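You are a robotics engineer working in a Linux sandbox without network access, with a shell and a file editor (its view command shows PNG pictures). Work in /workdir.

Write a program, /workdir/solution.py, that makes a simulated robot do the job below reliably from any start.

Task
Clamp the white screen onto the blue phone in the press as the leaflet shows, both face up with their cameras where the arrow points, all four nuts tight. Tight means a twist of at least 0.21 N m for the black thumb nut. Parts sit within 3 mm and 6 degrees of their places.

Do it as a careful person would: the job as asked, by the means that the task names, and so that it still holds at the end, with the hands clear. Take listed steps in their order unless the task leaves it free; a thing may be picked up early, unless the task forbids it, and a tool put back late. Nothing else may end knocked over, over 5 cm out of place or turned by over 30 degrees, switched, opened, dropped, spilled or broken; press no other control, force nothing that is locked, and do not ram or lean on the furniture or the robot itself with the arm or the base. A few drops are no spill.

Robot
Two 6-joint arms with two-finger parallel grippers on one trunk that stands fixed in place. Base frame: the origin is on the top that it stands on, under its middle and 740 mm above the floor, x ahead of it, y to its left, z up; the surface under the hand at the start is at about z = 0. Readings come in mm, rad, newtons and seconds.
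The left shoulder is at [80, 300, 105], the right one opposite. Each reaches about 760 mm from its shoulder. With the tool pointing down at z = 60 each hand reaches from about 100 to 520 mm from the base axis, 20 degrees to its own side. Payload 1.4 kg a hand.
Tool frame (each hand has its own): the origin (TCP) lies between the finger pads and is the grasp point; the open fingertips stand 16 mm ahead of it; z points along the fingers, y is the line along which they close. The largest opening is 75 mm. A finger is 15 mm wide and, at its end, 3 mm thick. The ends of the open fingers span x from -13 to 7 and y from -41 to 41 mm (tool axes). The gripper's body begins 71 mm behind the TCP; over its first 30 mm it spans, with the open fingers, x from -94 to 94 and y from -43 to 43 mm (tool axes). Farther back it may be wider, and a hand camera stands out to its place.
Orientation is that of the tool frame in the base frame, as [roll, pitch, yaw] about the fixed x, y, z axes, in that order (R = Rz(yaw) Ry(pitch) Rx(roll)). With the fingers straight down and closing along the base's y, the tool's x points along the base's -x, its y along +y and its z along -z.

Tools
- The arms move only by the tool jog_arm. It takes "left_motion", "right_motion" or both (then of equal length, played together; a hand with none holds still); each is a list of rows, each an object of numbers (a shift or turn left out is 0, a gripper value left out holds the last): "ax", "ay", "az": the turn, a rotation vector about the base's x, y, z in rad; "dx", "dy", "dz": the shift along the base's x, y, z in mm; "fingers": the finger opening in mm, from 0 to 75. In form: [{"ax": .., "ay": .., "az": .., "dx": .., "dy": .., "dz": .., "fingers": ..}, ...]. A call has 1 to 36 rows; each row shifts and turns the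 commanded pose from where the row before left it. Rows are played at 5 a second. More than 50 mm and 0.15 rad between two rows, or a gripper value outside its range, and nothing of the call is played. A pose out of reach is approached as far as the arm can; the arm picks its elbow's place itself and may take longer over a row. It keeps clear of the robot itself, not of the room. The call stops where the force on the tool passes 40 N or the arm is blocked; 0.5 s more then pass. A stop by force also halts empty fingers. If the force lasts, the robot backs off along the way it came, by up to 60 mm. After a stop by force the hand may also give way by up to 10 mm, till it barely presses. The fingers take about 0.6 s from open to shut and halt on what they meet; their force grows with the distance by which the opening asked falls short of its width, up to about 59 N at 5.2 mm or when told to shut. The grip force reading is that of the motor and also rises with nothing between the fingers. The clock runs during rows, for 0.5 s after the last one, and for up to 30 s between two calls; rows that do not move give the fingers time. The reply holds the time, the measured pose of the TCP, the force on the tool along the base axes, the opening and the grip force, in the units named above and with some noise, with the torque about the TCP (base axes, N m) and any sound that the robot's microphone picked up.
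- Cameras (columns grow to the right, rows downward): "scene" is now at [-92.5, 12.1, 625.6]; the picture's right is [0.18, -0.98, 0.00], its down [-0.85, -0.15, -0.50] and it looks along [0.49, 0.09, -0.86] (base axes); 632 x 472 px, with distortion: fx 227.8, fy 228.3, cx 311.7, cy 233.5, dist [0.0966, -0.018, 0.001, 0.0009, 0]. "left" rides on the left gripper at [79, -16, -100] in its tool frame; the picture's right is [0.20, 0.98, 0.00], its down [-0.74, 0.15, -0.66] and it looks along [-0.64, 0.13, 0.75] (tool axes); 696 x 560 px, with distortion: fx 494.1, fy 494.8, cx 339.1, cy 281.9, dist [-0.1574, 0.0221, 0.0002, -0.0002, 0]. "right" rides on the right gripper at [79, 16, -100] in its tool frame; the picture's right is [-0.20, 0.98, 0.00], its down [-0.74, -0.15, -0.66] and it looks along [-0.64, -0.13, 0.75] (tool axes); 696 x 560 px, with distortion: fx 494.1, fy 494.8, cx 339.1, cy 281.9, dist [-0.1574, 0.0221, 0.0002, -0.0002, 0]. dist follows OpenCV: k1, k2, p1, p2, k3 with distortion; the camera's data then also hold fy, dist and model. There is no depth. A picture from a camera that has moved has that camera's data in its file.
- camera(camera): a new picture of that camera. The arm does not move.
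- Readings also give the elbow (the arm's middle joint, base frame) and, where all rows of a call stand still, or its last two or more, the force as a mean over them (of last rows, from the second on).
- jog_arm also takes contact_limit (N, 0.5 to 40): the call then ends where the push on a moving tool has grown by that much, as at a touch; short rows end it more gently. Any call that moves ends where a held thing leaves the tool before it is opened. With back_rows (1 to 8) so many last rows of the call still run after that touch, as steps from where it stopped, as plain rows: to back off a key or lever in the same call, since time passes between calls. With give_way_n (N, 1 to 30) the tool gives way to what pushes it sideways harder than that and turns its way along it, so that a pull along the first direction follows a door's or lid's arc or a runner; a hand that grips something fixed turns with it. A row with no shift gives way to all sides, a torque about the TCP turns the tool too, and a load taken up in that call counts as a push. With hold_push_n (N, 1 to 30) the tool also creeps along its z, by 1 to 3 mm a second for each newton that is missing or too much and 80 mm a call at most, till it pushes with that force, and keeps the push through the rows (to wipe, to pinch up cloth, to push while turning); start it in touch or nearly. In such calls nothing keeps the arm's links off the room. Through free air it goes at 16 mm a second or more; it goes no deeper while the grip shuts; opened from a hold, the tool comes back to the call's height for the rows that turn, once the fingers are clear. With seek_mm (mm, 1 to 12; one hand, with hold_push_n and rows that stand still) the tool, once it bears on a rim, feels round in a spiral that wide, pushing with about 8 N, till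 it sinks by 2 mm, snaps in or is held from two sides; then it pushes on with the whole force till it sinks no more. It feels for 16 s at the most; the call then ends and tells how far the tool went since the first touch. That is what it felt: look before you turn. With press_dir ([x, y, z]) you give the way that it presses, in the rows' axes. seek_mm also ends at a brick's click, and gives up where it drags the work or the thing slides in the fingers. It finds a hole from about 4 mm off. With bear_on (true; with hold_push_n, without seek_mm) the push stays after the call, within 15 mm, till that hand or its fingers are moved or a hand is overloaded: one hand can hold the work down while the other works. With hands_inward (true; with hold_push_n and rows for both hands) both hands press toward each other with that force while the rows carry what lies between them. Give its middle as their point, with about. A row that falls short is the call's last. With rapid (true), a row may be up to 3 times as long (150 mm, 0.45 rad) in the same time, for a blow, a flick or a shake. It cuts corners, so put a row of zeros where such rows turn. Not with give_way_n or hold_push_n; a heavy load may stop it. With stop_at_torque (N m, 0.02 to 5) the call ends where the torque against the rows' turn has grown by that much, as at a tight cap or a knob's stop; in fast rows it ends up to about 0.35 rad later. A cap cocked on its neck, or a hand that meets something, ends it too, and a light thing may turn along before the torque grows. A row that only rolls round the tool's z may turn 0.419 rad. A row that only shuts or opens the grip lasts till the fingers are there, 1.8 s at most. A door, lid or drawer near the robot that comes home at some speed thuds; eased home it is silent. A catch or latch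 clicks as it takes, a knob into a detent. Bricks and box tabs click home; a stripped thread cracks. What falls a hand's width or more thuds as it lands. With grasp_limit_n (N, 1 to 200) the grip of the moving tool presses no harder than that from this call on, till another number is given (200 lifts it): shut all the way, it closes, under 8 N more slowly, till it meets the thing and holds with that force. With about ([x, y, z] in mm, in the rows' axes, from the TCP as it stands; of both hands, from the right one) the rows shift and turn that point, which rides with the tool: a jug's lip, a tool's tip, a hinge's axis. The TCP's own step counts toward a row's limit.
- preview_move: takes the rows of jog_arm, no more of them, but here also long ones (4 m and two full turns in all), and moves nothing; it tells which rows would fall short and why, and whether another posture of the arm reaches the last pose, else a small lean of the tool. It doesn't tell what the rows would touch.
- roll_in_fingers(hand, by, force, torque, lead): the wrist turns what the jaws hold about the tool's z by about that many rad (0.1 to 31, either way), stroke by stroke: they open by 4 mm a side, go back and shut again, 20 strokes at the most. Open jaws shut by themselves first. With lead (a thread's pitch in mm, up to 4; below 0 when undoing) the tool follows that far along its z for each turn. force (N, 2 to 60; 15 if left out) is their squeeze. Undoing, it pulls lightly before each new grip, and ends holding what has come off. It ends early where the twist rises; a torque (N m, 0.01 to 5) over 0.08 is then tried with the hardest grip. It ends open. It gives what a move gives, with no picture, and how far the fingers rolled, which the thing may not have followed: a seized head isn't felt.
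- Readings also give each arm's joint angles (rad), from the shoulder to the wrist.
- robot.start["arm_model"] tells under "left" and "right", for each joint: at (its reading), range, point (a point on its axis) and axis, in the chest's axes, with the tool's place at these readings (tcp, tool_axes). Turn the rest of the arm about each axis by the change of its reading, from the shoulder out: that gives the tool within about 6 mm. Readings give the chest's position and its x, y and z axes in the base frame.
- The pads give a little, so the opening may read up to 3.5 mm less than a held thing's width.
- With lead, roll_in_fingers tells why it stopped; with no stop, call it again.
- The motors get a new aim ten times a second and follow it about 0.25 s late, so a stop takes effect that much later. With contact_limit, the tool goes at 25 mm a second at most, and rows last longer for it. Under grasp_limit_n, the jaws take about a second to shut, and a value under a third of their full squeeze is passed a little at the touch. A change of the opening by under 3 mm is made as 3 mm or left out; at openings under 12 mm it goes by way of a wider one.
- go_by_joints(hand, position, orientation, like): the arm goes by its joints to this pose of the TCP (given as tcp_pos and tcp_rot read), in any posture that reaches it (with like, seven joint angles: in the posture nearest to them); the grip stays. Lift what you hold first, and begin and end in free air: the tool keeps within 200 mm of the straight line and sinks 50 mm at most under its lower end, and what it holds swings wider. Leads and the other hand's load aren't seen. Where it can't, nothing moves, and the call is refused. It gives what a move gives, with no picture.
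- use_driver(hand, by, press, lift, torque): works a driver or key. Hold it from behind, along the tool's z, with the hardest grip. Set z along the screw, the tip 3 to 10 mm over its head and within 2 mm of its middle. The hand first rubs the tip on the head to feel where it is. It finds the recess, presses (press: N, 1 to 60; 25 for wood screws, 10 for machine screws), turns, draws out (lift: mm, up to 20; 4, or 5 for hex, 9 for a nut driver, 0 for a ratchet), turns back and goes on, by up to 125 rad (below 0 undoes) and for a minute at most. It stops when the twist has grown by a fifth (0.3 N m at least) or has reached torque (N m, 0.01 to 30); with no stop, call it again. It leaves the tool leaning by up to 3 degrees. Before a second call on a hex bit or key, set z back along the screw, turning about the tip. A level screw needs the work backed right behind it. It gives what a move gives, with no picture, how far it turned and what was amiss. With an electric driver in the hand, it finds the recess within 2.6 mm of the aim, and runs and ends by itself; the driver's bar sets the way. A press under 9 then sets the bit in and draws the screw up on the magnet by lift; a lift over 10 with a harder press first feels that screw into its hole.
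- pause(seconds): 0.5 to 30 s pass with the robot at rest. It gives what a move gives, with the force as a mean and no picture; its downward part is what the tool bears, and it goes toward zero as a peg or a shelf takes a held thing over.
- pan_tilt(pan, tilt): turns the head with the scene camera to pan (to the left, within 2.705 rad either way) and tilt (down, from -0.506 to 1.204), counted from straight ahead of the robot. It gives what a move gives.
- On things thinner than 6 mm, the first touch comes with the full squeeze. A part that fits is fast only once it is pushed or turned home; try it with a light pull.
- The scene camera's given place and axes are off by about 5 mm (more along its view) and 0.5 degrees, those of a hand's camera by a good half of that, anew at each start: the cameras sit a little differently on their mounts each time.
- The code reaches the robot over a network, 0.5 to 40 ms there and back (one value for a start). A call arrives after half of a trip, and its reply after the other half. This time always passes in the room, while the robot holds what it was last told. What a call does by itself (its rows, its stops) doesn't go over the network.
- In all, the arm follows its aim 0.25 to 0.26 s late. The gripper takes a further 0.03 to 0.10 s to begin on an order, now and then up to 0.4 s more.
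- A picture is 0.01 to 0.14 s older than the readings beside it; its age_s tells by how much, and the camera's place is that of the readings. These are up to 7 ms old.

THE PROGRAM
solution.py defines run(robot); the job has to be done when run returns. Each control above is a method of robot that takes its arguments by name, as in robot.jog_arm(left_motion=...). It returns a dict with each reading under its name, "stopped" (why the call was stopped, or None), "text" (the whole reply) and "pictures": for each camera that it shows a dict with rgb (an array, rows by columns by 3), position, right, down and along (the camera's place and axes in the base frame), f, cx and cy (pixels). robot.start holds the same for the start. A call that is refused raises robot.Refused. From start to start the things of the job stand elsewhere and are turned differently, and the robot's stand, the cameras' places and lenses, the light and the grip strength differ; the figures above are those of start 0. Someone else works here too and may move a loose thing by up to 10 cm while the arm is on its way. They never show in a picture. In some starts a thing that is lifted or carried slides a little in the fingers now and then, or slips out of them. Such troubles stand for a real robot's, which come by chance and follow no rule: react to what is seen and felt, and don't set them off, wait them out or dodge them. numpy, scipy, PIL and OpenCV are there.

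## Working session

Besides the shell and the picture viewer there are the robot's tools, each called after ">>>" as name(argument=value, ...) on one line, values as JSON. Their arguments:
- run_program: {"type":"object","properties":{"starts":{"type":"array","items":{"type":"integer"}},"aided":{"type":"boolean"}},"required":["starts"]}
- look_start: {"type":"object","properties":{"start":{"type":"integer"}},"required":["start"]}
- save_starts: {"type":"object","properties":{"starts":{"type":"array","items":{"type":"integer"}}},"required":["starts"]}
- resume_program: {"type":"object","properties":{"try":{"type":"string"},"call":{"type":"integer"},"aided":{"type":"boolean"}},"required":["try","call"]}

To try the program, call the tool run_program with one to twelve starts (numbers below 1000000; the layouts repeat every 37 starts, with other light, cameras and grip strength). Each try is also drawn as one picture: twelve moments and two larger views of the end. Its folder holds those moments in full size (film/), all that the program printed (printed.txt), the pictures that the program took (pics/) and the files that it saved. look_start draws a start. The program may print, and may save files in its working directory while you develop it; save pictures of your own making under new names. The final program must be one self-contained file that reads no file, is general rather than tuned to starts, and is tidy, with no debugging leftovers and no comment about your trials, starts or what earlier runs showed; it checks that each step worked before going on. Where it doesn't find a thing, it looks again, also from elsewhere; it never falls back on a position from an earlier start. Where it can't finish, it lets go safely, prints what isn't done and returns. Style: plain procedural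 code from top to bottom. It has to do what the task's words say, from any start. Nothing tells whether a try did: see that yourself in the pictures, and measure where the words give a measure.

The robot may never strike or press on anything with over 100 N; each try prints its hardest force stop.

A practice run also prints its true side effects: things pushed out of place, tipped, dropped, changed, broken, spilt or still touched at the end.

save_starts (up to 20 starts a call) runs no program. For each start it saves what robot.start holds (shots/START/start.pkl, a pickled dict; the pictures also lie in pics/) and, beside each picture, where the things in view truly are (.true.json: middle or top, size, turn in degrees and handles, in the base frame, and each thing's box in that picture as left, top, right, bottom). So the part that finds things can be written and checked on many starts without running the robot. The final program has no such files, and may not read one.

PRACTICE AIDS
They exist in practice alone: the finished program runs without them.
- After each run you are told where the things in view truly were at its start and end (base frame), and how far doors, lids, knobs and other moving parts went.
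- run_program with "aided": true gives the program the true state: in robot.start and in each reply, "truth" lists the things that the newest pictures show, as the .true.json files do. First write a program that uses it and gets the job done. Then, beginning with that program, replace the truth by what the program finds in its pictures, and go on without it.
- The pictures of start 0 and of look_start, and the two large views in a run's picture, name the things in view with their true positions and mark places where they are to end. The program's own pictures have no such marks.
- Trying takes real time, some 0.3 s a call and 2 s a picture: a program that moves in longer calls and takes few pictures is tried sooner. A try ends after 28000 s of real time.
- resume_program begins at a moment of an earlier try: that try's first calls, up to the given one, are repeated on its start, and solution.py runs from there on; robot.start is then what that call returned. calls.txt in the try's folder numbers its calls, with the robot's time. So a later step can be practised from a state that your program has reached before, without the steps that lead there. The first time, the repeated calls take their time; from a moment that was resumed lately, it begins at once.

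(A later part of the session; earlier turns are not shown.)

```bash
cd /workdir; cat src/27_parts.py src/30_fit.py src/35_colour.py
```

```text
# ---------------------------------------------------------------- the parts (own frames: on their foot, z up)

SLAB_TOP, PIN_TOP, POST_TOP, PLATE_TOP = 14.0, 26.0, 68.0, 6.0
CORNERS = [(1, 1), (1, -1), (-1, -1), (-1, 1)]
POSTS = np.array(CORNERS) * (98.0, 35.0)
PINS = np.array(CORNERS) * (70.5, 37.0)
STANDS, STAND = [flat(-60, 125), flat(-220, 110)], ((-45, -20, 0), (45, 20, 11))  # of screen and phone, by the press


def arrow(tail, head, tip, shaft, wide, y):
    return np.array([[tail, -shaft], [head, -shaft], [head, -wide], [tip, 0], [head, wide], [head, shaft],
                     [tail, shaft]]) + (0, y)


def press_model():
    """x runs along the arrow."""
    slab = rect(-119.9, 119.9, -59.9, 59.9)
    pieces = [loft([(slab, 0), (slab, 12.6), (rect(-118.5, 118.5, -58.5, 58.5), SLAB_TOP)], ANY, crease=0),
              drawn(arrow(-40, 17.8, 40, 6.05, 15, 0), SLAB_TOP, ORANGE),
              drawn(arrow(-25, 11, 25, 2.4, 6, -52), SLAB_TOP, ORANGE)]
    pieces += [only_hiding(block(rect(*ends, -12, 12), 0, 5, ANY)) for ends in ((-143, -120), (120, 143))]
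    for post, pin in zip(POSTS, PINS):
        rod, square = circle(3.9, *post, 24), rect(-3, 3, -3, 3) + pin
        pieces.append(loft([(rod, SLAB_TOP), (rod, 66.5), (circle(3.1, *post, 24), POST_TOP)], ANY, crease=0, smooth=True))
        pieces.append(loft([(square, SLAB_TOP), (square, 24.2), (rect(-1.7, 1.7, -1.7, 1.7) + pin, PIN_TOP)], ANY))
    return make_model(pieces, 1.5)


def phone_model():
    """x runs towards the camera."""
    marks = [(rounded(60.1, 26.6, 4.5), LIGHT), (rect(-45.3, 15.1, -21.2, 21.2), DARK),
             (rect(20.2, 47.8, -21.2, 21.2), DARK), (rect(23.7, 36.6, -3.15, 16.8), LIGHT),
             (rect(25, 44.2, -14.3, -8), LIGHT), (rect(-56.8, -49.3, -14.7, 14.7), DARK),
             (circle(1, n=12) * (3.8, 4.7) + (54.8, 0), DARK)]
    body = only_hiding(block(rounded(63, 29.5, 4), 0, 8, ANY))
    return make_model([body] + [drawn(poly, 8, colour) for poly, colour in marks], 1.5)


def screen_model():
    """x runs towards the camera."""
    marks = [rect(-52.2, 48.5, -26.45, 26.45), circle(3.1, 56.05, 0, 12), rect(55, 56.8, 8.4, 19.9)]
    return make_model([block(rounded(63, 29.55, 4), 0.4, 2, LIGHT, crease=0)] + [drawn(m, 2, DARK) for m in marks], 1.5)


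def pad_model():
    return make_model([block(rounded(62, 28.4, 4), 0.8, 10, YELLOW, smooth=True)], 1.5)


def plate_model():
    knob = [(circle(13.4), 14), (circle(14.65), 15.2), (circle(14.65), 32.4), (circle(13.4), 33.6)]
    pieces = [block(rect(-112, 112, -48, 48), 0.8, PLATE_TOP, RED, crease=0.3), loft(knob, DARK, crease=0, smooth=True),
              only_hiding(block(circle(9), PLATE_TOP, 14, DARK))]
    return make_model(pieces + [drawn(circle(4.6, *post, 12), PLATE_TOP, DARK) for post in POSTS], 1.5)


def stop_model():
    """The origin is under the hole; the arms run along -x and -y."""
    arm = [(rect(-21, -6, -7, 3), 0), (rect(-21, -6, -7, 3), 11.2), (rect(-21, -6, -4.8, 3), 14)]
    return make_model([block(rect(-7, 8, -7, 8), 0, 14, DARK, crease=0), drawn(rect(-3.15, 3.15, -3.15, 3.15), 14, DARK),
                       loft(arm, DARK, crease=0), loft([(p[::-1, ::-1], z) for p, z in arm], DARK, crease=0)], 1.0, True)


def turned_over(height):
    return pose((0, 0, height), DOWN)


def spring_model():
    hole = drawn(circle(4.3, n=16), 12, DARK)
    return make_model([block(circle(9.4), 0, 12, GREEN, crease=0.3, smooth=True), hole, shifted(hole, turned_over(12))], 1.0)


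def nut_model():
    rings = [(circle(14.1), 0), (circle(14.7), 0.6), (circle(14.7), 12.4), (circle(14.1), 13)]
    hole = drawn(circle(4, n=16), 13, DARK)
    return make_model([loft(rings, DARK, crease=0, smooth=True), hole, shifted(hole, turned_over(13))], 1.0)


LEAFLET_FACE = pose((0, -96, 2), turn([np.radians(62), 0, 0]))


def leaflet_model():
    pictures = [rect(34, 166, 15, 74), np.array([[-89, 141], [-22, 123], [-9, 141], [-76, 158]]),
                np.array([[-155, 59], [-60, 28], [-45, 56], [-135, 78]])]
    pieces = [block(rect(-210, 210, 0, 298), -2, 0, LIGHT, crease=0)] + [drawn(p, 0, (0, -0.7, -0.7)) for p in pictures]
    return make_model([shifted(piece, LEAFLET_FACE) for piece in pieces], 4)


def part_kind(model, low, high, count, width, squeeze, **more):
    """A kind of part: its box, how many there are, its width in the fingers and the force that holds it."""
    return dict(model=model, low=np.array(low, float), high=np.array(high, float), count=count, width=width,
                squeeze=squeeze, **more)


PRESS, LEAFLET = press_model(), leaflet_model()
KINDS = {"stop": part_kind(stop_model(), (-21, -21, 0), (8, 8, 14), 4, 29, 30, colour="dark"),
         "phone": part_kind(phone_model(), (-63, -29.5, 0), (63, 29.5, 8), 1, 59, 25, colour="dark"),
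         "screen": part_kind(screen_model(), (-63, -29.5, 0), (63, 29.5, 2), 1, 59, 15, colour="dark"),
         "pad": part_kind(pad_model(), (-62, -28.5, 0), (62, 28.5, 10), 1, 57, 5, colour="yellow"),
         "plate": part_kind(plate_model(), (-112, -48, 0), (112, 48, PLATE_TOP), 1, 29.5, 45, colour="red"),
         "spring": part_kind(spring_model(), (-9.5, -9.5, 0), (9.5, 9.5, 12), 4, 19, 5, colour="green"),
         "nut": part_kind(nut_model(), (-15, -15, 0), (15, 15, 13), 4, 30, 25, colour="dark")}
ROUND = ("spring", "nut")
SOFT = {"spring": 1.7, "pad": 0.4}  # by how much it stays wider than the opening that holds it
# ---------------------------------------------------------------- fitting models to pictures
# A view is a dict: img, the lens, cam (the camera's pose) and free (the pixels that the gripper leaves free).


def project(view, X):
    z = np.maximum(X[..., 2], 1.0)
    x, y = X[..., 0] / z, X[..., 1] / z
    k1, k2, p1, p2 = view["dist"][:4]
    r2 = np.minimum(x * x + y * y, 4.0)
    k = 1 + k1 * r2 + k2 * r2 * r2
    return np.stack([view["f"] * (x * k + 2 * p1 * x * y + p2 * (r2 + 2 * x * x)) + view["cx"],
                     view["fy"] * (y * k + p1 * (r2 + 2 * y * y) + 2 * p2 * x * y) + view["cy"]], -1)


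def pixels_of(view, X):
    return project(view, apply(inv(view["cam"]), X))


def rays_of(view, uv):
    K = np.array([[view["f"], 0, view["cx"]], [0, view["fy"], view["cy"]], [0, 0, 1]])
    stop = (cv2.TERM_CRITERIA_COUNT, 20, 0)
    xy = cv2.undistortPointsIter(np.asarray(uv, float).reshape(-1, 1, 2), K, view["dist"], None, None, stop)
    return unit(np.c_[xy.reshape(-1, 2), np.ones(len(xy))]) @ view["cam"][:3, :3].T


def on_level(view, uv, z):
    """Where the rays through these pixels meet the height z."""
    d, eye = rays_of(view, uv), view["cam"][:3, 3]
    return eye + d * ((z - eye[2]) / np.minimum(d[:, 2], -1e-3))[:, None]


def mask_at(mask, uv):
    u, v = np.round(uv[..., 0]).astype(int), np.round(uv[..., 1]).astype(int)
    inside = (u >= 2) & (v >= 2) & (u < mask.shape[1] - 2) & (v < mask.shape[0] - 2)
    return inside & (mask[np.where(inside, v, 0), np.where(inside, u, 0)] > 0)


def hidden_by(bodies, X, eye):
    """Which of the points lie behind one of the convex bodies."""
    hidden = np.zeros(len(X), bool)
    for planes in bodies:
        a, b = X @ planes[:, :3].T + planes[:, 3], planes[:, :3] @ eye + planes[:, 3]
        t = a / np.where(np.abs(a - b) < 1e-9, 1e-9, a - b)
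        enter = np.where((a > 0) & (b <= 0), t, 0).max(1)
        leave = np.where((a <= 0) & (b > 0), t, 1).min(1)
        hidden |= (enter < leave) & ~((a > 0) & (b > 0)).any(1)
    return hidden


def visible_edges(view, model, T, others=()):
    """The model's points in sight at pose T: index, pixel, outward normal in the picture, colour and weight."""
    C = inv(view["cam"]) @ T
    eye = inv(C)[:3, 3]
    to_eye = unit(eye - model["X"])
    f, g = (model["f"] * to_eye).sum(1) > 0, (model["g"] * to_eye).sum(1) > 0
    fold = f & g & (model["crease"] > 0)
    i = np.flatnonzero((f != g) | fold | (f & (model["crease"] < 0)))
    X = apply(C, model["X"][i])
    uv = project(view, X)
    keep = (X[:, 2] > 20) & mask_at(view["free"], uv)
    i, X, uv = i[keep], X[keep], uv[keep]
    near = model["X"][i] + 0.15 * model["out"][i] + 0.3 * to_eye[i]
    beyond = near - to_eye[i] * (60 * model["one_colour"] * (f != g)[i])[:, None]
    keep = ~hidden_by(model["bodies"], beyond, eye)
    for other, S in others:
        rel = inv(S) @ T
        keep &= ~hidden_by(other["bodies"], apply(rel, near), apply(rel, eye))
    i, X, uv = i[keep], X[keep], uv[keep]
    tangent = (project(view, X + 0.1 * model["along"][i] @ C[:3, :3].T) - uv) / 0.1
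    normal = unit(tangent[:, ::-1] * (1, -1))
    outward = project(view, X + 0.1 * model["out"][i] @ C[:3, :3].T) - uv
    normal *= np.where((normal * outward).sum(1) < 0, -1, 1)[:, None]
    weight = np.minimum(np.linalg.norm(tangent, axis=1) * model["span"][i] / 4, 2)
    weight *= np.where(fold[i], model["crease"][i], 1)
    return i, uv, normal, model["colour"][i] * ~fold[i, None], weight


def edge_strength(view, uv, normal, colour, reach):
    """For each point, how strongly an edge shows at each pixel from -reach to reach along its normal."""
    s = np.arange(-reach - 2, reach + 3, dtype=np.float32)
    line = uv[:, None] + s[:, None] * normal[:, None]
    side = (normal[:, ::-1] * (1, -1))[:, None]
    profile = 0
    for k in (-1.2, 0, 1.2):
        at = (line + k * side).astype(np.float32)
        profile = profile + cv2.remap(view["img"], at, None, cv2.INTER_LINEAR, borderMode=cv2.BORDER_REPLICATE) / 3
    slope = (profile[:, :-2] - profile[:, 2:]) / (profile[:, 1:-1].mean(2, keepdims=True) * 0.15 + 100) * 115
    signed = (slope * colour[:, None]).sum(2)
    strength = np.where(colour.any(1)[:, None], signed, np.linalg.norm(slope, axis=2))
    return strength * mask_at(view["free"], line[:, 1:-1])


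def find_edges(view, uv, normal, colour, reach):
    """The offset of the likeliest edge along each normal, and how far it can be trusted (0 to 1)."""
    g = edge_strength(view, uv, normal, colour, reach)
    a, b, c = g[:, :-2], g[:, 1:-1], g[:, 2:]
    s = np.arange(-reach, reach + 1)
    peak = (b >= a) & (b > c) & (a != 0) & (c != 0)
    k = np.argmax(np.where(peak, b, 0) * np.exp(-0.7 * (s / reach) ** 2), 1)
    rows = np.arange(len(uv))
    a, b, c, peak = a[rows, k], b[rows, k], c[rows, k], peak[rows, k]
    offset = s[k] + 0.5 * (a - c) / np.minimum(a - 2 * b + c, -1e-6)
    return np.where(peak, offset, 0), peak * np.clip((b - 4) / 14, 0, 1)


def edge_rows(view, C, X, normal):
    """How far each edge point moves along its normal for a small step of the model in its own frame."""
    Xc = apply(C, X)
    uv = project(view, Xc)
    J = np.stack([((project(view, Xc + 0.01 * C[:3, k]) - uv) * normal).sum(1) / 0.01 for k in range(3)], 1)
    return np.c_[J, np.cross(X, J)]


def spread(*sigma):
    """The information of a pose that is known to so many mm (three) and degrees (three)."""
    return np.diag(1 / np.r_[sigma[:3], np.radians(sigma[3:])] ** 2)


def fit(view, model, T, prior, reaches=(8, 5, 3, 3), others=(), mean=None):
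    """Draws the pose T to the picture's edges; prior is the information that ties it to mean (or to T)."""
    mean = T if mean is None else mean
    result = dict(T=T, info=np.zeros((6, 6)), match=0.0, length=0.0)
    for reach in reaches:
        i, uv, normal, colour, weight = visible_edges(view, model, T, others)
        if len(i) < 8:
            break
        offset, trust = find_edges(view, uv, normal, colour, reach)
        J = edge_rows(view, inv(view["cam"]) @ T, model["X"][i], normal)
        off_mean = step_of(inv(T) @ mean)
        d = np.zeros(6)
        for scale in np.geomspace(reach, max(0.5, reach / 6), 6):
            w = weight * trust / (1 + ((offset - J @ d) / scale) ** 2) ** 2
            info = J.T @ (J * w[:, None])
            d = np.linalg.solve(info + prior, J.T @ (w * offset) + prior @ off_mean)
        T = T @ stepped(d)
        hit = weight * trust * (np.abs(offset - J @ d) < np.maximum(1, 0.4 * np.linalg.norm(J[:, :3], axis=1)))
        result = dict(T=T, info=info, match=hit.sum() / weight.sum(), length=4 * hit.sum())
    return result


def slid_to_edges(view, model, T, shift, others=()):
    """Slides the model over the picture by up to shift pixels; gives how well it lies at best, and its pose."""
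    i, uv, normal, colour, weight = visible_edges(view, model, T, others)
    if len(i) < 8:
        return 0.0, T
    if "slopes" not in view:
        soft = cv2.GaussianBlur(view["img"], (0, 0), 1.4)
        view["slopes"] = [cv2.Sobel(soft, -1, *d) / 4 * (view["free"][..., None] > 0) for d in ((1, 0), (0, 1))]
    k = slice(None, None, 1 + len(i) // 250)
    uv, normal, colour, weight = uv[k], normal[k], colour[k], weight[k]
    steps = np.arange(-shift, shift + 1, 2 if shift < 30 else 3)
    grid = np.stack(np.meshgrid(steps, steps), -1).reshape(-1, 2)
    at = (uv[:, None] + grid).astype(np.float32)
    gx, gy = [cv2.remap(g, at, None, cv2.INTER_NEAREST) for g in view["slopes"]]
    slope = -gx * normal[:, None, :1] - gy * normal[:, None, 1:]
    signed = np.einsum("nkc,nc->nk", slope, colour)
    strength = np.where(colour.any(1)[:, None], signed, np.linalg.norm(slope, axis=2))
    score = weight @ np.clip(strength / 20, -0.3, 1) / weight.sum()
    best = np.argmax(score * (1 - 0.1 * (grid ** 2).sum(1) / max(shift, 1) ** 2))
    distance = np.linalg.norm(apply(T, model["X"][i]).mean(0) - view["cam"][:3, 3])
    before, after = rays_of(view, [uv.mean(0), uv.mean(0) + grid[best]])
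    return score[best], pose((after - before) * distance) @ T

# ---------------------------------------------------------------- colours (the table top is scaled to a grey of 150)


def coloured(view, name):
    r, g, b = np.moveaxis(view["img"] + 4, 2, 0)
    if name == "dark":
        light = (r + g + b) / 3
        size = 2 * int(view["f"] ** 2 / 5000 + 4) + 1
        around = cv2.morphologyEx(light * view["free"], cv2.MORPH_CLOSE, np.ones((size, size), np.uint8))
        mask = (light < np.clip(0.55 * around, 45, 85)) & (r < 1.35 * g) & (g < 1.35 * r + 3)
    else:
        mask = {"green": (g > 1.45 * r) & (g > 1.1 * b) & (g > 28), "red": (r > 1.9 * g) & (g < 1.5 * b) & (r > 45),
                "orange": (r > 1.2 * g) & (g > 1.2 * b), "yellow": (g > 1.8 * b) & (r < 1.3 * g) & (g > 70)}[name]
    return (mask * view["free"]).astype(np.uint8)


def blobs(view, mask, z, least, most):
    """Patches of a mask that cover so many square mm at the height z: their middle, area, long way and size."""
    count, labels, stats, _ = cv2.connectedComponentsWithStats(mask)
    found = []
    for k in range(1, count):
        if stats[k, 4] < 4:
            continue
        uv = np.argwhere(labels == k)[:, ::-1].astype(float)
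        uv = uv[::1 + len(uv) // 3000]
        X, du, dv = [on_level(view, uv + d, z)[:, :2] for d in ((0, 0), (1, 0), (0, 1))]
        du, dv = du - X, dv - X
        cell = np.abs(du[:, 0] * dv[:, 1] - du[:, 1] * dv[:, 0]) + 1e-9
        area = cell.mean() * stats[k, 4]
        if least < area < most and np.abs(X).max() < 1200:
            middle = np.average(X, 0, cell)
            sizes, ways = np.linalg.eigh(np.cov(X.T, aweights=cell))
            found.append(dict(at=middle, area=area, yaw=np.arctan2(ways[1, 1], ways[0, 1]),
                              size=np.sqrt(12 * np.maximum(sizes[::-1], 0)), pixel=uv.mean(0), points=X))
    return found


def table_colour(view):
    grid = [(x, y, 0) for x in range(90, 420, 10) for y in range(-230, 231, 10)]
    uv = pixels_of(view, grid)
    ahead = apply(inv(view["cam"]), grid)[:, 2] > 50
    u, v = np.round(uv[ahead & mask_at(view["free"], uv)]).astype(int).T
    colours = view["img"][v, u]
    colours = colours[colours.sum(1) > 0.6 * np.percentile(colours.sum(1), 80)]
    tint = colours / colours.sum(1, keepdims=True)
    crowd = (np.linalg.norm(tint[::5, None] - tint, axis=2) < 0.012)
    warm = np.argsort(tint[::5, 0] - tint[::5, 2]).argsort() / len(crowd)
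    return np.median(colours[crowd[np.argmax(crowd.sum(1) * (0.2 + warm))]], 0)


def best_fit(view, model, guesses, prior, shift, reaches, others=(), keep=3, mean=None):
    """Tries the guessed poses and gives the fit that matches best."""
    slid = [(*slid_to_edges(view, model, T, shift, others), T) for T in guesses]
    slid.sort(key=lambda s: -s[0])
    fits = [fit(view, model, T, prior, reaches, others, guess if mean is None else mean) for _, T, guess in slid[:keep]]
    return max(fits, key=lambda f: f["match"], default=dict(T=None, match=0.0, length=0.0))


def colours_at(view, X):
    """The picture's colours at those of the points that it shows."""
    uv = pixels_of(view, X)
    seen = mask_at(view["free"], uv) & (apply(inv(view["cam"]), X)[:, 2] > 20)
    u, v = np.round(uv[seen]).astype(int).T
    return view["img"][v, u], seen


def arrow_evidence(view, T):
    """Above zero where the arrows on the press lie as T has them, below where they lie the other way round."""
    marks = at_height([(x, y) for x in (20, 22, 24) for y in (-10, -9, 9, 10)] + [(x, -52) for x in range(-20, 21, 3)], SLAB_TOP)
    sides = [colours_at(view, apply(T @ flat(0, 0, 0, a), marks))[0] @ ORANGE for a in (0, np.pi)]
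    return sides[0].mean() - sides[1].mean() if min(map(len, sides)) > 8 else 0.0


def find_press(view):
    guesses = [flat(*b["at"], 0, b["yaw"] + a) for b in blobs(view, coloured(view, "orange"), SLAB_TOP, 300, 2500)
               for a in (0, np.pi)]
    prior = spread(20, 20, 3, 0.5, 0.5, 10)
    found = best_fit(view, PRESS, guesses, prior, 4, (5, 4, 3, 2, 2), keep=4)
    if found["match"] > 0 and arrow_evidence(view, found["T"]) < 0:
        found = fit(view, PRESS, found["T"] @ flat(0, 0, 0, np.pi), prior, (3, 2, 2))
    return found


def find_leaflet(view, press):
    guesses = [press @ flat(x, 282) for x in range(-180, 181, 30)]
    return best_fit(view, LEAFLET, guesses, spread(40, 15, 5, 0.7, 0.7, 4), 10, (6, 4, 3, 2, 2))
```

```bash
cd /workdir; cat src/40_calib.py src/45_room.py src/50_motion.py
```

```text
# ---------------------------------------------------------------- where the hands truly are
# A Kalman filter learns, from pictures of the press, each arm's joint offsets (6) and the error of its foot (6),
# and the press's place (x, y, yaw). The state of the whole job is kept in S.

S = {}
ERRORS = {"left": slice(0, 12), "right": slice(12, 24)}
ARM_SAG = np.radians([0, 0.45, -0.3, 0, 0, 0, 0, 0, 0, 0, -0.95, 0])
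ARM_DOUBT = np.r_[np.radians([0.4, 0.5, 0.4, 3, 1.6, 2.2]), 1.3, 1.8, 1.3, np.radians([0.2, 0.3, 0.15])]
PLAY = np.r_[0.5, 0.5, 0.5, np.radians([0.14, 0.14, 0.14])]


def begin_filter(press):
    """In the arms' rest pose the fingertips are read truly, which ties each foot's shift to the other errors."""
    state, tied = np.r_[ARM_SAG, ARM_SAG, press[:2, 3], yaw_of(press)], np.eye(27)
    for hand in HANDS:
        home, foot = S["home"][hand], ERRORS[hand].start + np.arange(6, 9)
        tips = np.array([corrected(hand, home, state + d)[:3, 3] for d in np.vstack([np.zeros(27), 1e-4 * np.eye(27)])])
        tied[foot] += tied[foot] - (tips[1:] - tips[0]).T / 1e-4
        state[foot] += home[:3, 3] - tips[0]
    S["state"] = state
    S["doubt"] = tied @ np.diag(np.r_[ARM_DOUBT, ARM_DOUBT, 8, 8, np.radians(1.2)] ** 2) @ tied.T


def press_pose(state=None):
    x, y, yaw = (S["state"] if state is None else state)[24:]
    return flat(x, y, 0, yaw)


def foot_error(hand, state):
    foot = pose(S["arm"][hand]["shoulder"][0] * (1, 1, 0))
    return foot @ stepped(state[ERRORS[hand]][6:]) @ inv(foot)


def with_offsets(arm, T, offsets):
    return tool_at(arm, joints_for(arm, T) + offsets)


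def corrected(hand, reading, state=None):
    state = S["state"] if state is None else state
    return foot_error(hand, state) @ with_offsets(S["arm"][hand], reading, state[ERRORS[hand]][:6])


def as_read(hand, T):
    return with_offsets(S["arm"][hand], inv(foot_error(hand, S["state"])) @ T, -S["state"][ERRORS[hand]][:6])


def joints_of(hand, T):
    return joints_for(S["arm"][hand], inv(foot_error(hand, S["state"])) @ T)


def tool_for(hand, q):
    return foot_error(hand, S["state"]) @ tool_at(S["arm"][hand], q)


def leeway(hand, q):
    """How far these joint angles are from the limits, and the elbow from being stretched."""
    low, high = S["arm"][hand]["limits"].T + S["state"][ERRORS[hand]][:6]
    return np.minimum(q - np.maximum(low, [-2.4, -0.7, 0.38, -9, 0.5, -9]), np.minimum(high, [2.4, 9, 2.8, 9, 2.65, 9]) - q).min(-1)


def carried(T):
    """Takes a small step in one frame to the same step in a frame in which that one has the pose T."""
    R = T[:3, :3]
    return np.block([[R, np.cross(T[:3, 3], R.T).T], [np.zeros((3, 3)), R]])


def seen_doubt(view, T, press=False):
    """How a thing at T would seem to shift with the filter's state, and the covariance that the joints' play adds."""
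    hand, columns = view["hand"], []
    tool = corrected(hand, view["reading"])
    for k in range(27):
        state = S["state"] + 1e-4 * (np.arange(27) == k)
        thing = press_pose(state) @ inv(press_pose()) @ T if press else T
        moved = corrected(hand, view["reading"], state) if k // 12 == HANDS.index(hand) else tool
        columns.append(step_of(inv(T) @ tool @ inv(moved) @ thing) / 1e-4)
    G = carried(inv(T) @ tool)
    return np.array(columns).T, G @ np.diag(PLAY ** 2) @ G.T


def learn_from_press(view, others=()):
    """Finds the press in a hand's picture and improves the filter; gives the fit, in the view's new frame."""
    P = press_pose()
    H, play = seen_doubt(view, P, True)
    doubt = H @ S["doubt"] @ H.T + play
    distance = np.linalg.norm(view["cam"][:3, 3] - P[:3, 3])
    shift = int(np.clip(3 * np.sqrt(np.trace(doubt[:3, :3])) * view["f"] / distance, 8, 75))
    turns = np.radians([0, -2.5, 2.5, -5, 5]) if shift > 20 else [0]
    reaches = (14, 9, 6, 4, 3, 2, 2) if shift > 20 else (5, 4, 3, 2, 2)
    found = best_fit(view, PRESS, [P @ flat(0, 0, 0, a) for a in turns], np.linalg.inv(doubt), shift, reaches, others,
                     mean=P)
    if found["match"] < 0.55 or found["length"] < (350 if shift > 20 else 130):
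        return None
    noise = play + np.linalg.inv(found["info"] / 4 + spread(30, 30, 30, 10, 10, 10))
    miss, total = step_of(inv(P) @ found["T"]), H @ S["doubt"] @ H.T + noise
    if miss @ np.linalg.solve(total, miss) > 60:
        return None
    gain = S["doubt"] @ H.T @ np.linalg.inv(total)
    S["state"] = S["state"] + gain @ miss
    S["doubt"] = S["doubt"] - gain @ H @ S["doubt"] + np.diag(np.r_[ARM_DOUBT, ARM_DOUBT, 0, 0, 0] / 100) ** 2
    S["leaflet"] = press_pose() @ inv(P) @ S["leaflet"]
    for part in S["parts"]:
        part["T"] = press_pose() @ inv(P) @ part["T"]
    camera = corrected(view["hand"], view["reading"]) @ S["mount"][view["hand"]]
    found["T"], view["cam"] = camera @ inv(view["cam"]) @ found["T"], camera
    return found

# ---------------------------------------------------------------- keeping clear
# The arm is a cloud of balls (x, y, z, radius); an obstacle is a box with a margin.

WALLS = (610.0, 410.0)
PARKED = np.array([-0.1, -0.25, 1.9, 0.9, np.pi / 2, 0])
JOINT_REACH = np.array([450, 450, 350, 260, 190, 110])


def gripper_balls(hand, gap):
    s = 1 if hand == "left" else -1
    rows = [np.linspace((-44, 0, -100, 32), (-44, 0, -170, 33), 4), np.linspace((-10, 0, -116, 8), (70, -14 * s, -110, 9), 5),
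            [(87, -18 * s, -109, 24), (-80, 0, -95, 20)]]
    rows += [np.linspace((x, -42, -76, 15), (x, 42, -76, 15), 4) for x in (-20, -45, -70)]
    for side in (1, -1):
        for z, back, thick, count in ((14, -8, 3.2, 3), (7, -14, 4.4, 3), (-2, -22, 6, 3), (-12, -31, 8, 3),
                                      (-25, -43, 13.5, 3), (-42, -58, 21, 3), (-60, -95, 28, 4)):
            r, y = thick * 0.62, side * (gap + thick) / 2
            rows.append(np.linspace((6 - thick / 2, y, z, r), (back + thick / 2, y, z, r), count))
    return np.vstack(rows)


def arm_balls(hand, q, tool_balls):
    """For joint angles (n, 6): the balls of the whole arm, with those that ride on the tool last."""
    T, points = arm_at(S["arm"][hand], q)
    foot = foot_error(hand, S["state"])
    across = np.cross(UP, unit(points[:, 0] - S["arm"][hand]["shoulder"][0]))
    T, (shoulder, elbow, bend, wrist) = foot @ T, np.moveaxis(apply(foot, points), 1, 0)
    pivot = np.cross(unit(wrist - bend), across)
    fore = elbow + 60 * np.cross(unit(bend - elbow), across)
    parts = [(shoulder + (elbow - shoulder) * t, 48) for t in (0.3, 0.5, 0.75, 1)]
    parts += [(fore + (bend - fore) * t, 42) for t in (0, 0.25, 0.5, 0.75, 1)]
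    parts += [(wrist + pivot * 72, 38), (wrist + pivot * 45, 38), ((wrist + bend) / 2 + pivot * 35, 34)]
    links = np.stack([np.c_[p, np.full(len(p), r)] for p, r in parts], 1)
    riding = tool_balls[:, :3] @ np.swapaxes(T[:, :3, :3], 1, 2) + T[:, None, :3, 3]
    return np.concatenate([links, np.dstack([riding, np.tile(tool_balls[:, 3], (len(T), 1))])], 1)


def box(T, low, high, margin=0.0):
    low, high = np.array(low, float), np.array(high, float)
    return inv(T @ pose((low + high) / 2)), (high - low) / 2, margin


def part_boxes(part):
    kind, T = KINDS[part["kind"]], part["T"]
    if part["kind"] == "stop":
        return [box(T, (-7, -7, 0), (8, 8, 14)), box(T, (-21, -7, 0), (0, 3, 14)), box(T, (-7, -21, 0), (3, 0, 14))]
    if part["kind"] in ROUND:
        core = 0.4 * kind["high"][0]
        return [box(T, (-core, -core, 0), (core, core, kind["high"][2] - core), 1.2 * core)]
    knob = [box(T, (-14, -14, 0), (14, 14, 34))] if part["kind"] == "plate" else []
    return [box(T, kind["low"], kind["high"])] + knob


def fixed_boxes():
    """The walls, the next bench, the leaflet, the mast and the arms' feet."""
    P, base = press_pose(), np.eye(4)
    doubt = np.sqrt(np.diag(S["leaflet doubt"]))
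    boxes = [box(P, (WALLS[0], -2000, -100), (2000, 2000, 1500), 14), box(P, (-2000, WALLS[1], -100), (2000, 2000, 1500), 14),
             box(P, (-2000, -2000, -100), (-WALLS[0] - 40, 2000, 150), 14),
             box(S["leaflet"] @ LEAFLET_FACE, (-210, 0, -170), (210, 298, 0), 2 + 1.5 * max(doubt[:2])),
             box(base, (-70, -25, 0), (25, 25, 800), 22), box(base, (-35, -35, 0), (35, 35, 5), 20)]
    for hand in HANDS:
        foot = pose(S["arm"][hand]["shoulder"][0] * (1, 1, 0))
        boxes += [box(foot, (-36, -100, -20), (36, 100, 2)), box(foot, (-15, -15, 0), (15, 15, 120), 45)]
    return boxes


def obstacles(hand, leaving=(), passing=False):
    """All that a hand must keep clear of; in passing, the press counts as a block as high as its posts.

    A hand leaves its parking place only when the other one is parked.
    """
    P = press_pose()
    boxes = fixed_boxes() + [box(P, (-143, -12, 0), (143, 12, 9)), box(P, (-120, -60, 0), (120, 60, SLAB_TOP))]
    boxes += [box(P, (*(post - 1), 0), (*(post + 1), POST_TOP - 3), 3) for post in POSTS]
    boxes += [box(P @ T, (x - 2, -20, 0), (x + 2, 20, STAND[1][2])) for T in STANDS for x in (-38, 38)]
    if passing:
        boxes += [box(P, (-104, -41, 0), (104, 41, POST_TOP)), box(P, (-2000, -2000, -100), (2000, 2000, 20))]
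    for part in S["parts"]:
        if part is not S["held"] and not any(part is other for other in leaving):
            boxes += part_boxes(part)
    other = other_hand(hand)
    q = PARKED if S["parked"][hand] else joints_now(other)
    balls = arm_balls(other, q[None], gripper_balls(other, 75))[0]
    return boxes + [box(pose(b[:3]), (0, 0, 0), (0, 0, 0), b[3] + 25) for b in balls[(balls[:, 3] > 14)]]


def clearance(hand, q, tool_balls, boxes, most=25.0):
    """For joint angles (n, 6): the least distance of the arm from the boxes and of its hand from its own upper arm."""
    balls = arm_balls(hand, q, tool_balls)
    upper, riding = balls[:, :3, None], balls[:, None, 12:]
    own = np.linalg.norm(upper[..., :3] - riding[..., :3], axis=-1) - upper[..., 3] - riding[..., 3]
    least = np.minimum(own.min((1, 2)), most)
    balls = balls[:, 2:]
    low, high = (balls[..., :3] - balls[..., 3:]).min(0), (balls[..., :3] + balls[..., 3:]).max(0)
    middle, extent = (low + high) / 2, (high - low) / 2
    for into, half, margin in boxes:
        near = (np.abs(apply(into, middle)) - extent @ np.abs(into[:3, :3].T) - half).max(1) < most + margin
        if near.any():
            d = np.abs(apply(into, balls[:, near, :3])) - half
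            distance = np.linalg.norm(np.maximum(d, 0), axis=-1) + np.minimum(d.max(-1), 0) - balls[:, near, 3]
            least = np.minimum(least, distance.min(1) - margin)
    return least


def load_balls():
    """The held part as balls in the tool's frame."""
    if S["held"] is None:
        return np.zeros((0, 4))
    kind = KINDS[S["held"]["kind"]]
    xs, ys = [np.linspace(a + 3, b - 3, 2 + int((b - a) / 35)) for a, b in zip(kind["low"][:2], kind["high"][:2])]
    points = apply(inv(S["grip"]), [(x, y, 4) for x in xs for y in ys])
    return np.c_[points, np.full(len(points), 4.0)]


def between(a, b):
    return np.linspace(a, b, 2 + int(np.abs((b - a) * JOINT_REACH).max() / 12))


def route(hand, goal, gap):
    """Joint angles along a free way from where the arm is to the goal, or None."""
    start, balls = joints_now(hand), np.vstack([gripper_balls(hand, gap), load_balls()])
    boxes = obstacles(hand, passing=True)
    ends = clearance(hand, np.array([start, goal]), balls, boxes)

    def free(a, b):
        path = between(a, b)
        from_ends = np.linalg.norm((path - np.array([start, goal])[:, None]) * JOINT_REACH, axis=2)
        needed = np.minimum((ends[:, None] - 1 + from_ends / 15).min(0), 9)
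        return (clearance(hand, path, balls, boxes) >= needed).all()

    corners, joined = np.array([start, goal]), {}
    for scatter in (0.15, 0.3, 0.3, 0.6, 0.6, 0.9):
        length = np.linalg.norm((corners[:, None] - corners) * JOINT_REACH, axis=2) + 30
        for _ in range(60):
            for edge, is_free in joined.items():
                length[edge] = length[edge[::-1]] = length[edge] * is_free
            before, way = dijkstra(length, indices=0, return_predecessors=True)[1], [1]
            while before[way[0]] >= 0:
                way.insert(0, before[way[0]])
            edges = [tuple(sorted(edge)) for edge in zip(way, way[1:])]
            if not edges:
                break
            if all(joined.get(edge) or joined.setdefault(edge, free(*corners[list(edge)])) for edge in edges):
                return np.vstack([between(corners[a], corners[b])[1:] for a, b in zip(way, way[1:])])
        along = np.clip(S["dice"].uniform(-0.2, 1.2, (200, 1)) + S["dice"].normal(0, scatter, (200, 6)), 0, 1)
        via = start + (goal - start) * along + scatter * S["dice"].normal((0, -0.8, 0, 0, 0, 0), (0.4, 0.8, 0.8, 0.8, 0.3, 0.6), (200, 6))
        via[:, 1:] += (PARKED - via)[:, 1:] * S["dice"].uniform(0, scatter, (200, 1))
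        via = np.vstack([start, via[leeway(hand, via) > 0.05]])
        corners = np.vstack([corners, via[1:][clearance(hand, via, balls, boxes)[1:] > 14][:25]])
    return None

# ---------------------------------------------------------------- moving


def other_hand(hand):
    return HANDS[hand == "left"]


def reading_of(hand):
    reply = S["reply"]
    return pose(reply[hand + "_tcp_pos"], Rotation.from_euler("xyz", reply[hand + "_tcp_rot"]).as_matrix())


def tool_of(hand):
    return corrected(hand, reading_of(hand))


def joints_now(hand):
    return joints_of(hand, tool_of(hand))


def gap_of(hand):
    return S["reply"][hand + "_finger_gap"]


def way_between(A, B):
    """The shift and the turn, about the base's axes, that take A to B."""
    return np.r_[B[:3, 3] - A[:3, 3], turn_of(B[:3, :3] @ A[:3, :3].T)]


def moved_by(T, way):
    return pose(T[:3, 3] + way[:3], turn(way[3:]) @ T[:3, :3])


def move(hand, poses, fingers=None, step=45.0, rest=1, wait=0, **options):
    """Takes the tool through the poses; gives why it stopped, or None. S["aim"] follows the commanded pose."""
    steps, aim, swing = [np.zeros(6)] * wait, S["aim"][hand], 0.42 if options.get("rapid") else 0.145
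    for T in poses:
        way = way_between(aim, as_read(hand, T))
        count = int(max(np.linalg.norm(way[:3]) / step, np.linalg.norm(way[3:]) / swing)) + 1
        steps += [way / count] * count
        aim = moved_by(aim, way)
    steps += [np.zeros(6)] * rest
    grip = {} if fingers is None else {"fingers": float(fingers)}
    rows = [dict(zip(("dx", "dy", "dz", "ax", "ay", "az"), map(float, way)), **grip) for way in steps]
    for first in range(0, len(rows), 36):
        reply = S["reply"] = S["robot"].jog_arm(**{hand + "_motion": rows[first:first + 36]}, **options)
        if reply["stopped"] or "out of reach" in reply["text"]:
            S["aim"][hand] = reading_of(hand)
            return reply["stopped"] or "out of reach"
    S["aim"][hand] = aim
    return None


def allow_for_lag(hand):
    """In free air, takes up what the tool lacks of its aim, so that the next move makes up for it."""
    way = way_between(S["aim"][hand], reading_of(hand))
    usual = np.r_[1.5, 1.5, 1.5, 0.008, 0.008, 0.008]
    S["aim"][hand] = moved_by(S["aim"][hand], way - 0.65 * np.clip(way, -usual, usual))


def settle(hand, T, within, tries=6, fingers=None):
    """Brings the tool to T in free air, again and again until it is that near; tells whether nothing stopped it."""
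    for _ in range(tries):
        if move(hand, [T], fingers):
            return False
        allow_for_lag(hand)
        miss = way_between(tool_of(hand), T)
        if np.linalg.norm(miss * (1, 1, 0.5, 50, 50, 70)) < within:
            break
    return True


def set_fingers(hand, gap, squeeze=None, rest=3):
    limit = {} if squeeze is None else {"grasp_limit_n": squeeze}
    return move(hand, [], gap, rest=rest, **limit)


def travel(hand, T, fingers=None):
    """Takes the tool to T round all obstacles, with the other arm parked; tells whether it got there."""
    if not park(other_hand(hand)):
        return False
    S["parked"][hand] = False
    path = route(hand, joints_of(hand, T), gap_of(hand) if fingers is None else max(fingers, gap_of(hand)))
    return path is not None and follow(hand, path, fingers)


def follow(hand, path, fingers=None):
    poses, kept = tool_for(hand, path), [tool_of(hand)]
    for T, after in zip(poses, poses[1:]):
        way = way_between(kept[-1], after)
        if np.linalg.norm(way[:3]) > 42 or np.linalg.norm(way[3:]) > 0.135:
            kept.append(T)
    stopped = move(hand, kept[1:] + [poses[-1]], fingers)
    allow_for_lag(hand)
    return not stopped


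def park(hand):
    """Folds the arm up on its own side."""
    if not S["parked"][hand]:
        path = route(hand, PARKED, gap_of(hand))
        S["parked"][hand] = path is not None and follow(hand, path)
    return S["parked"][hand]
```

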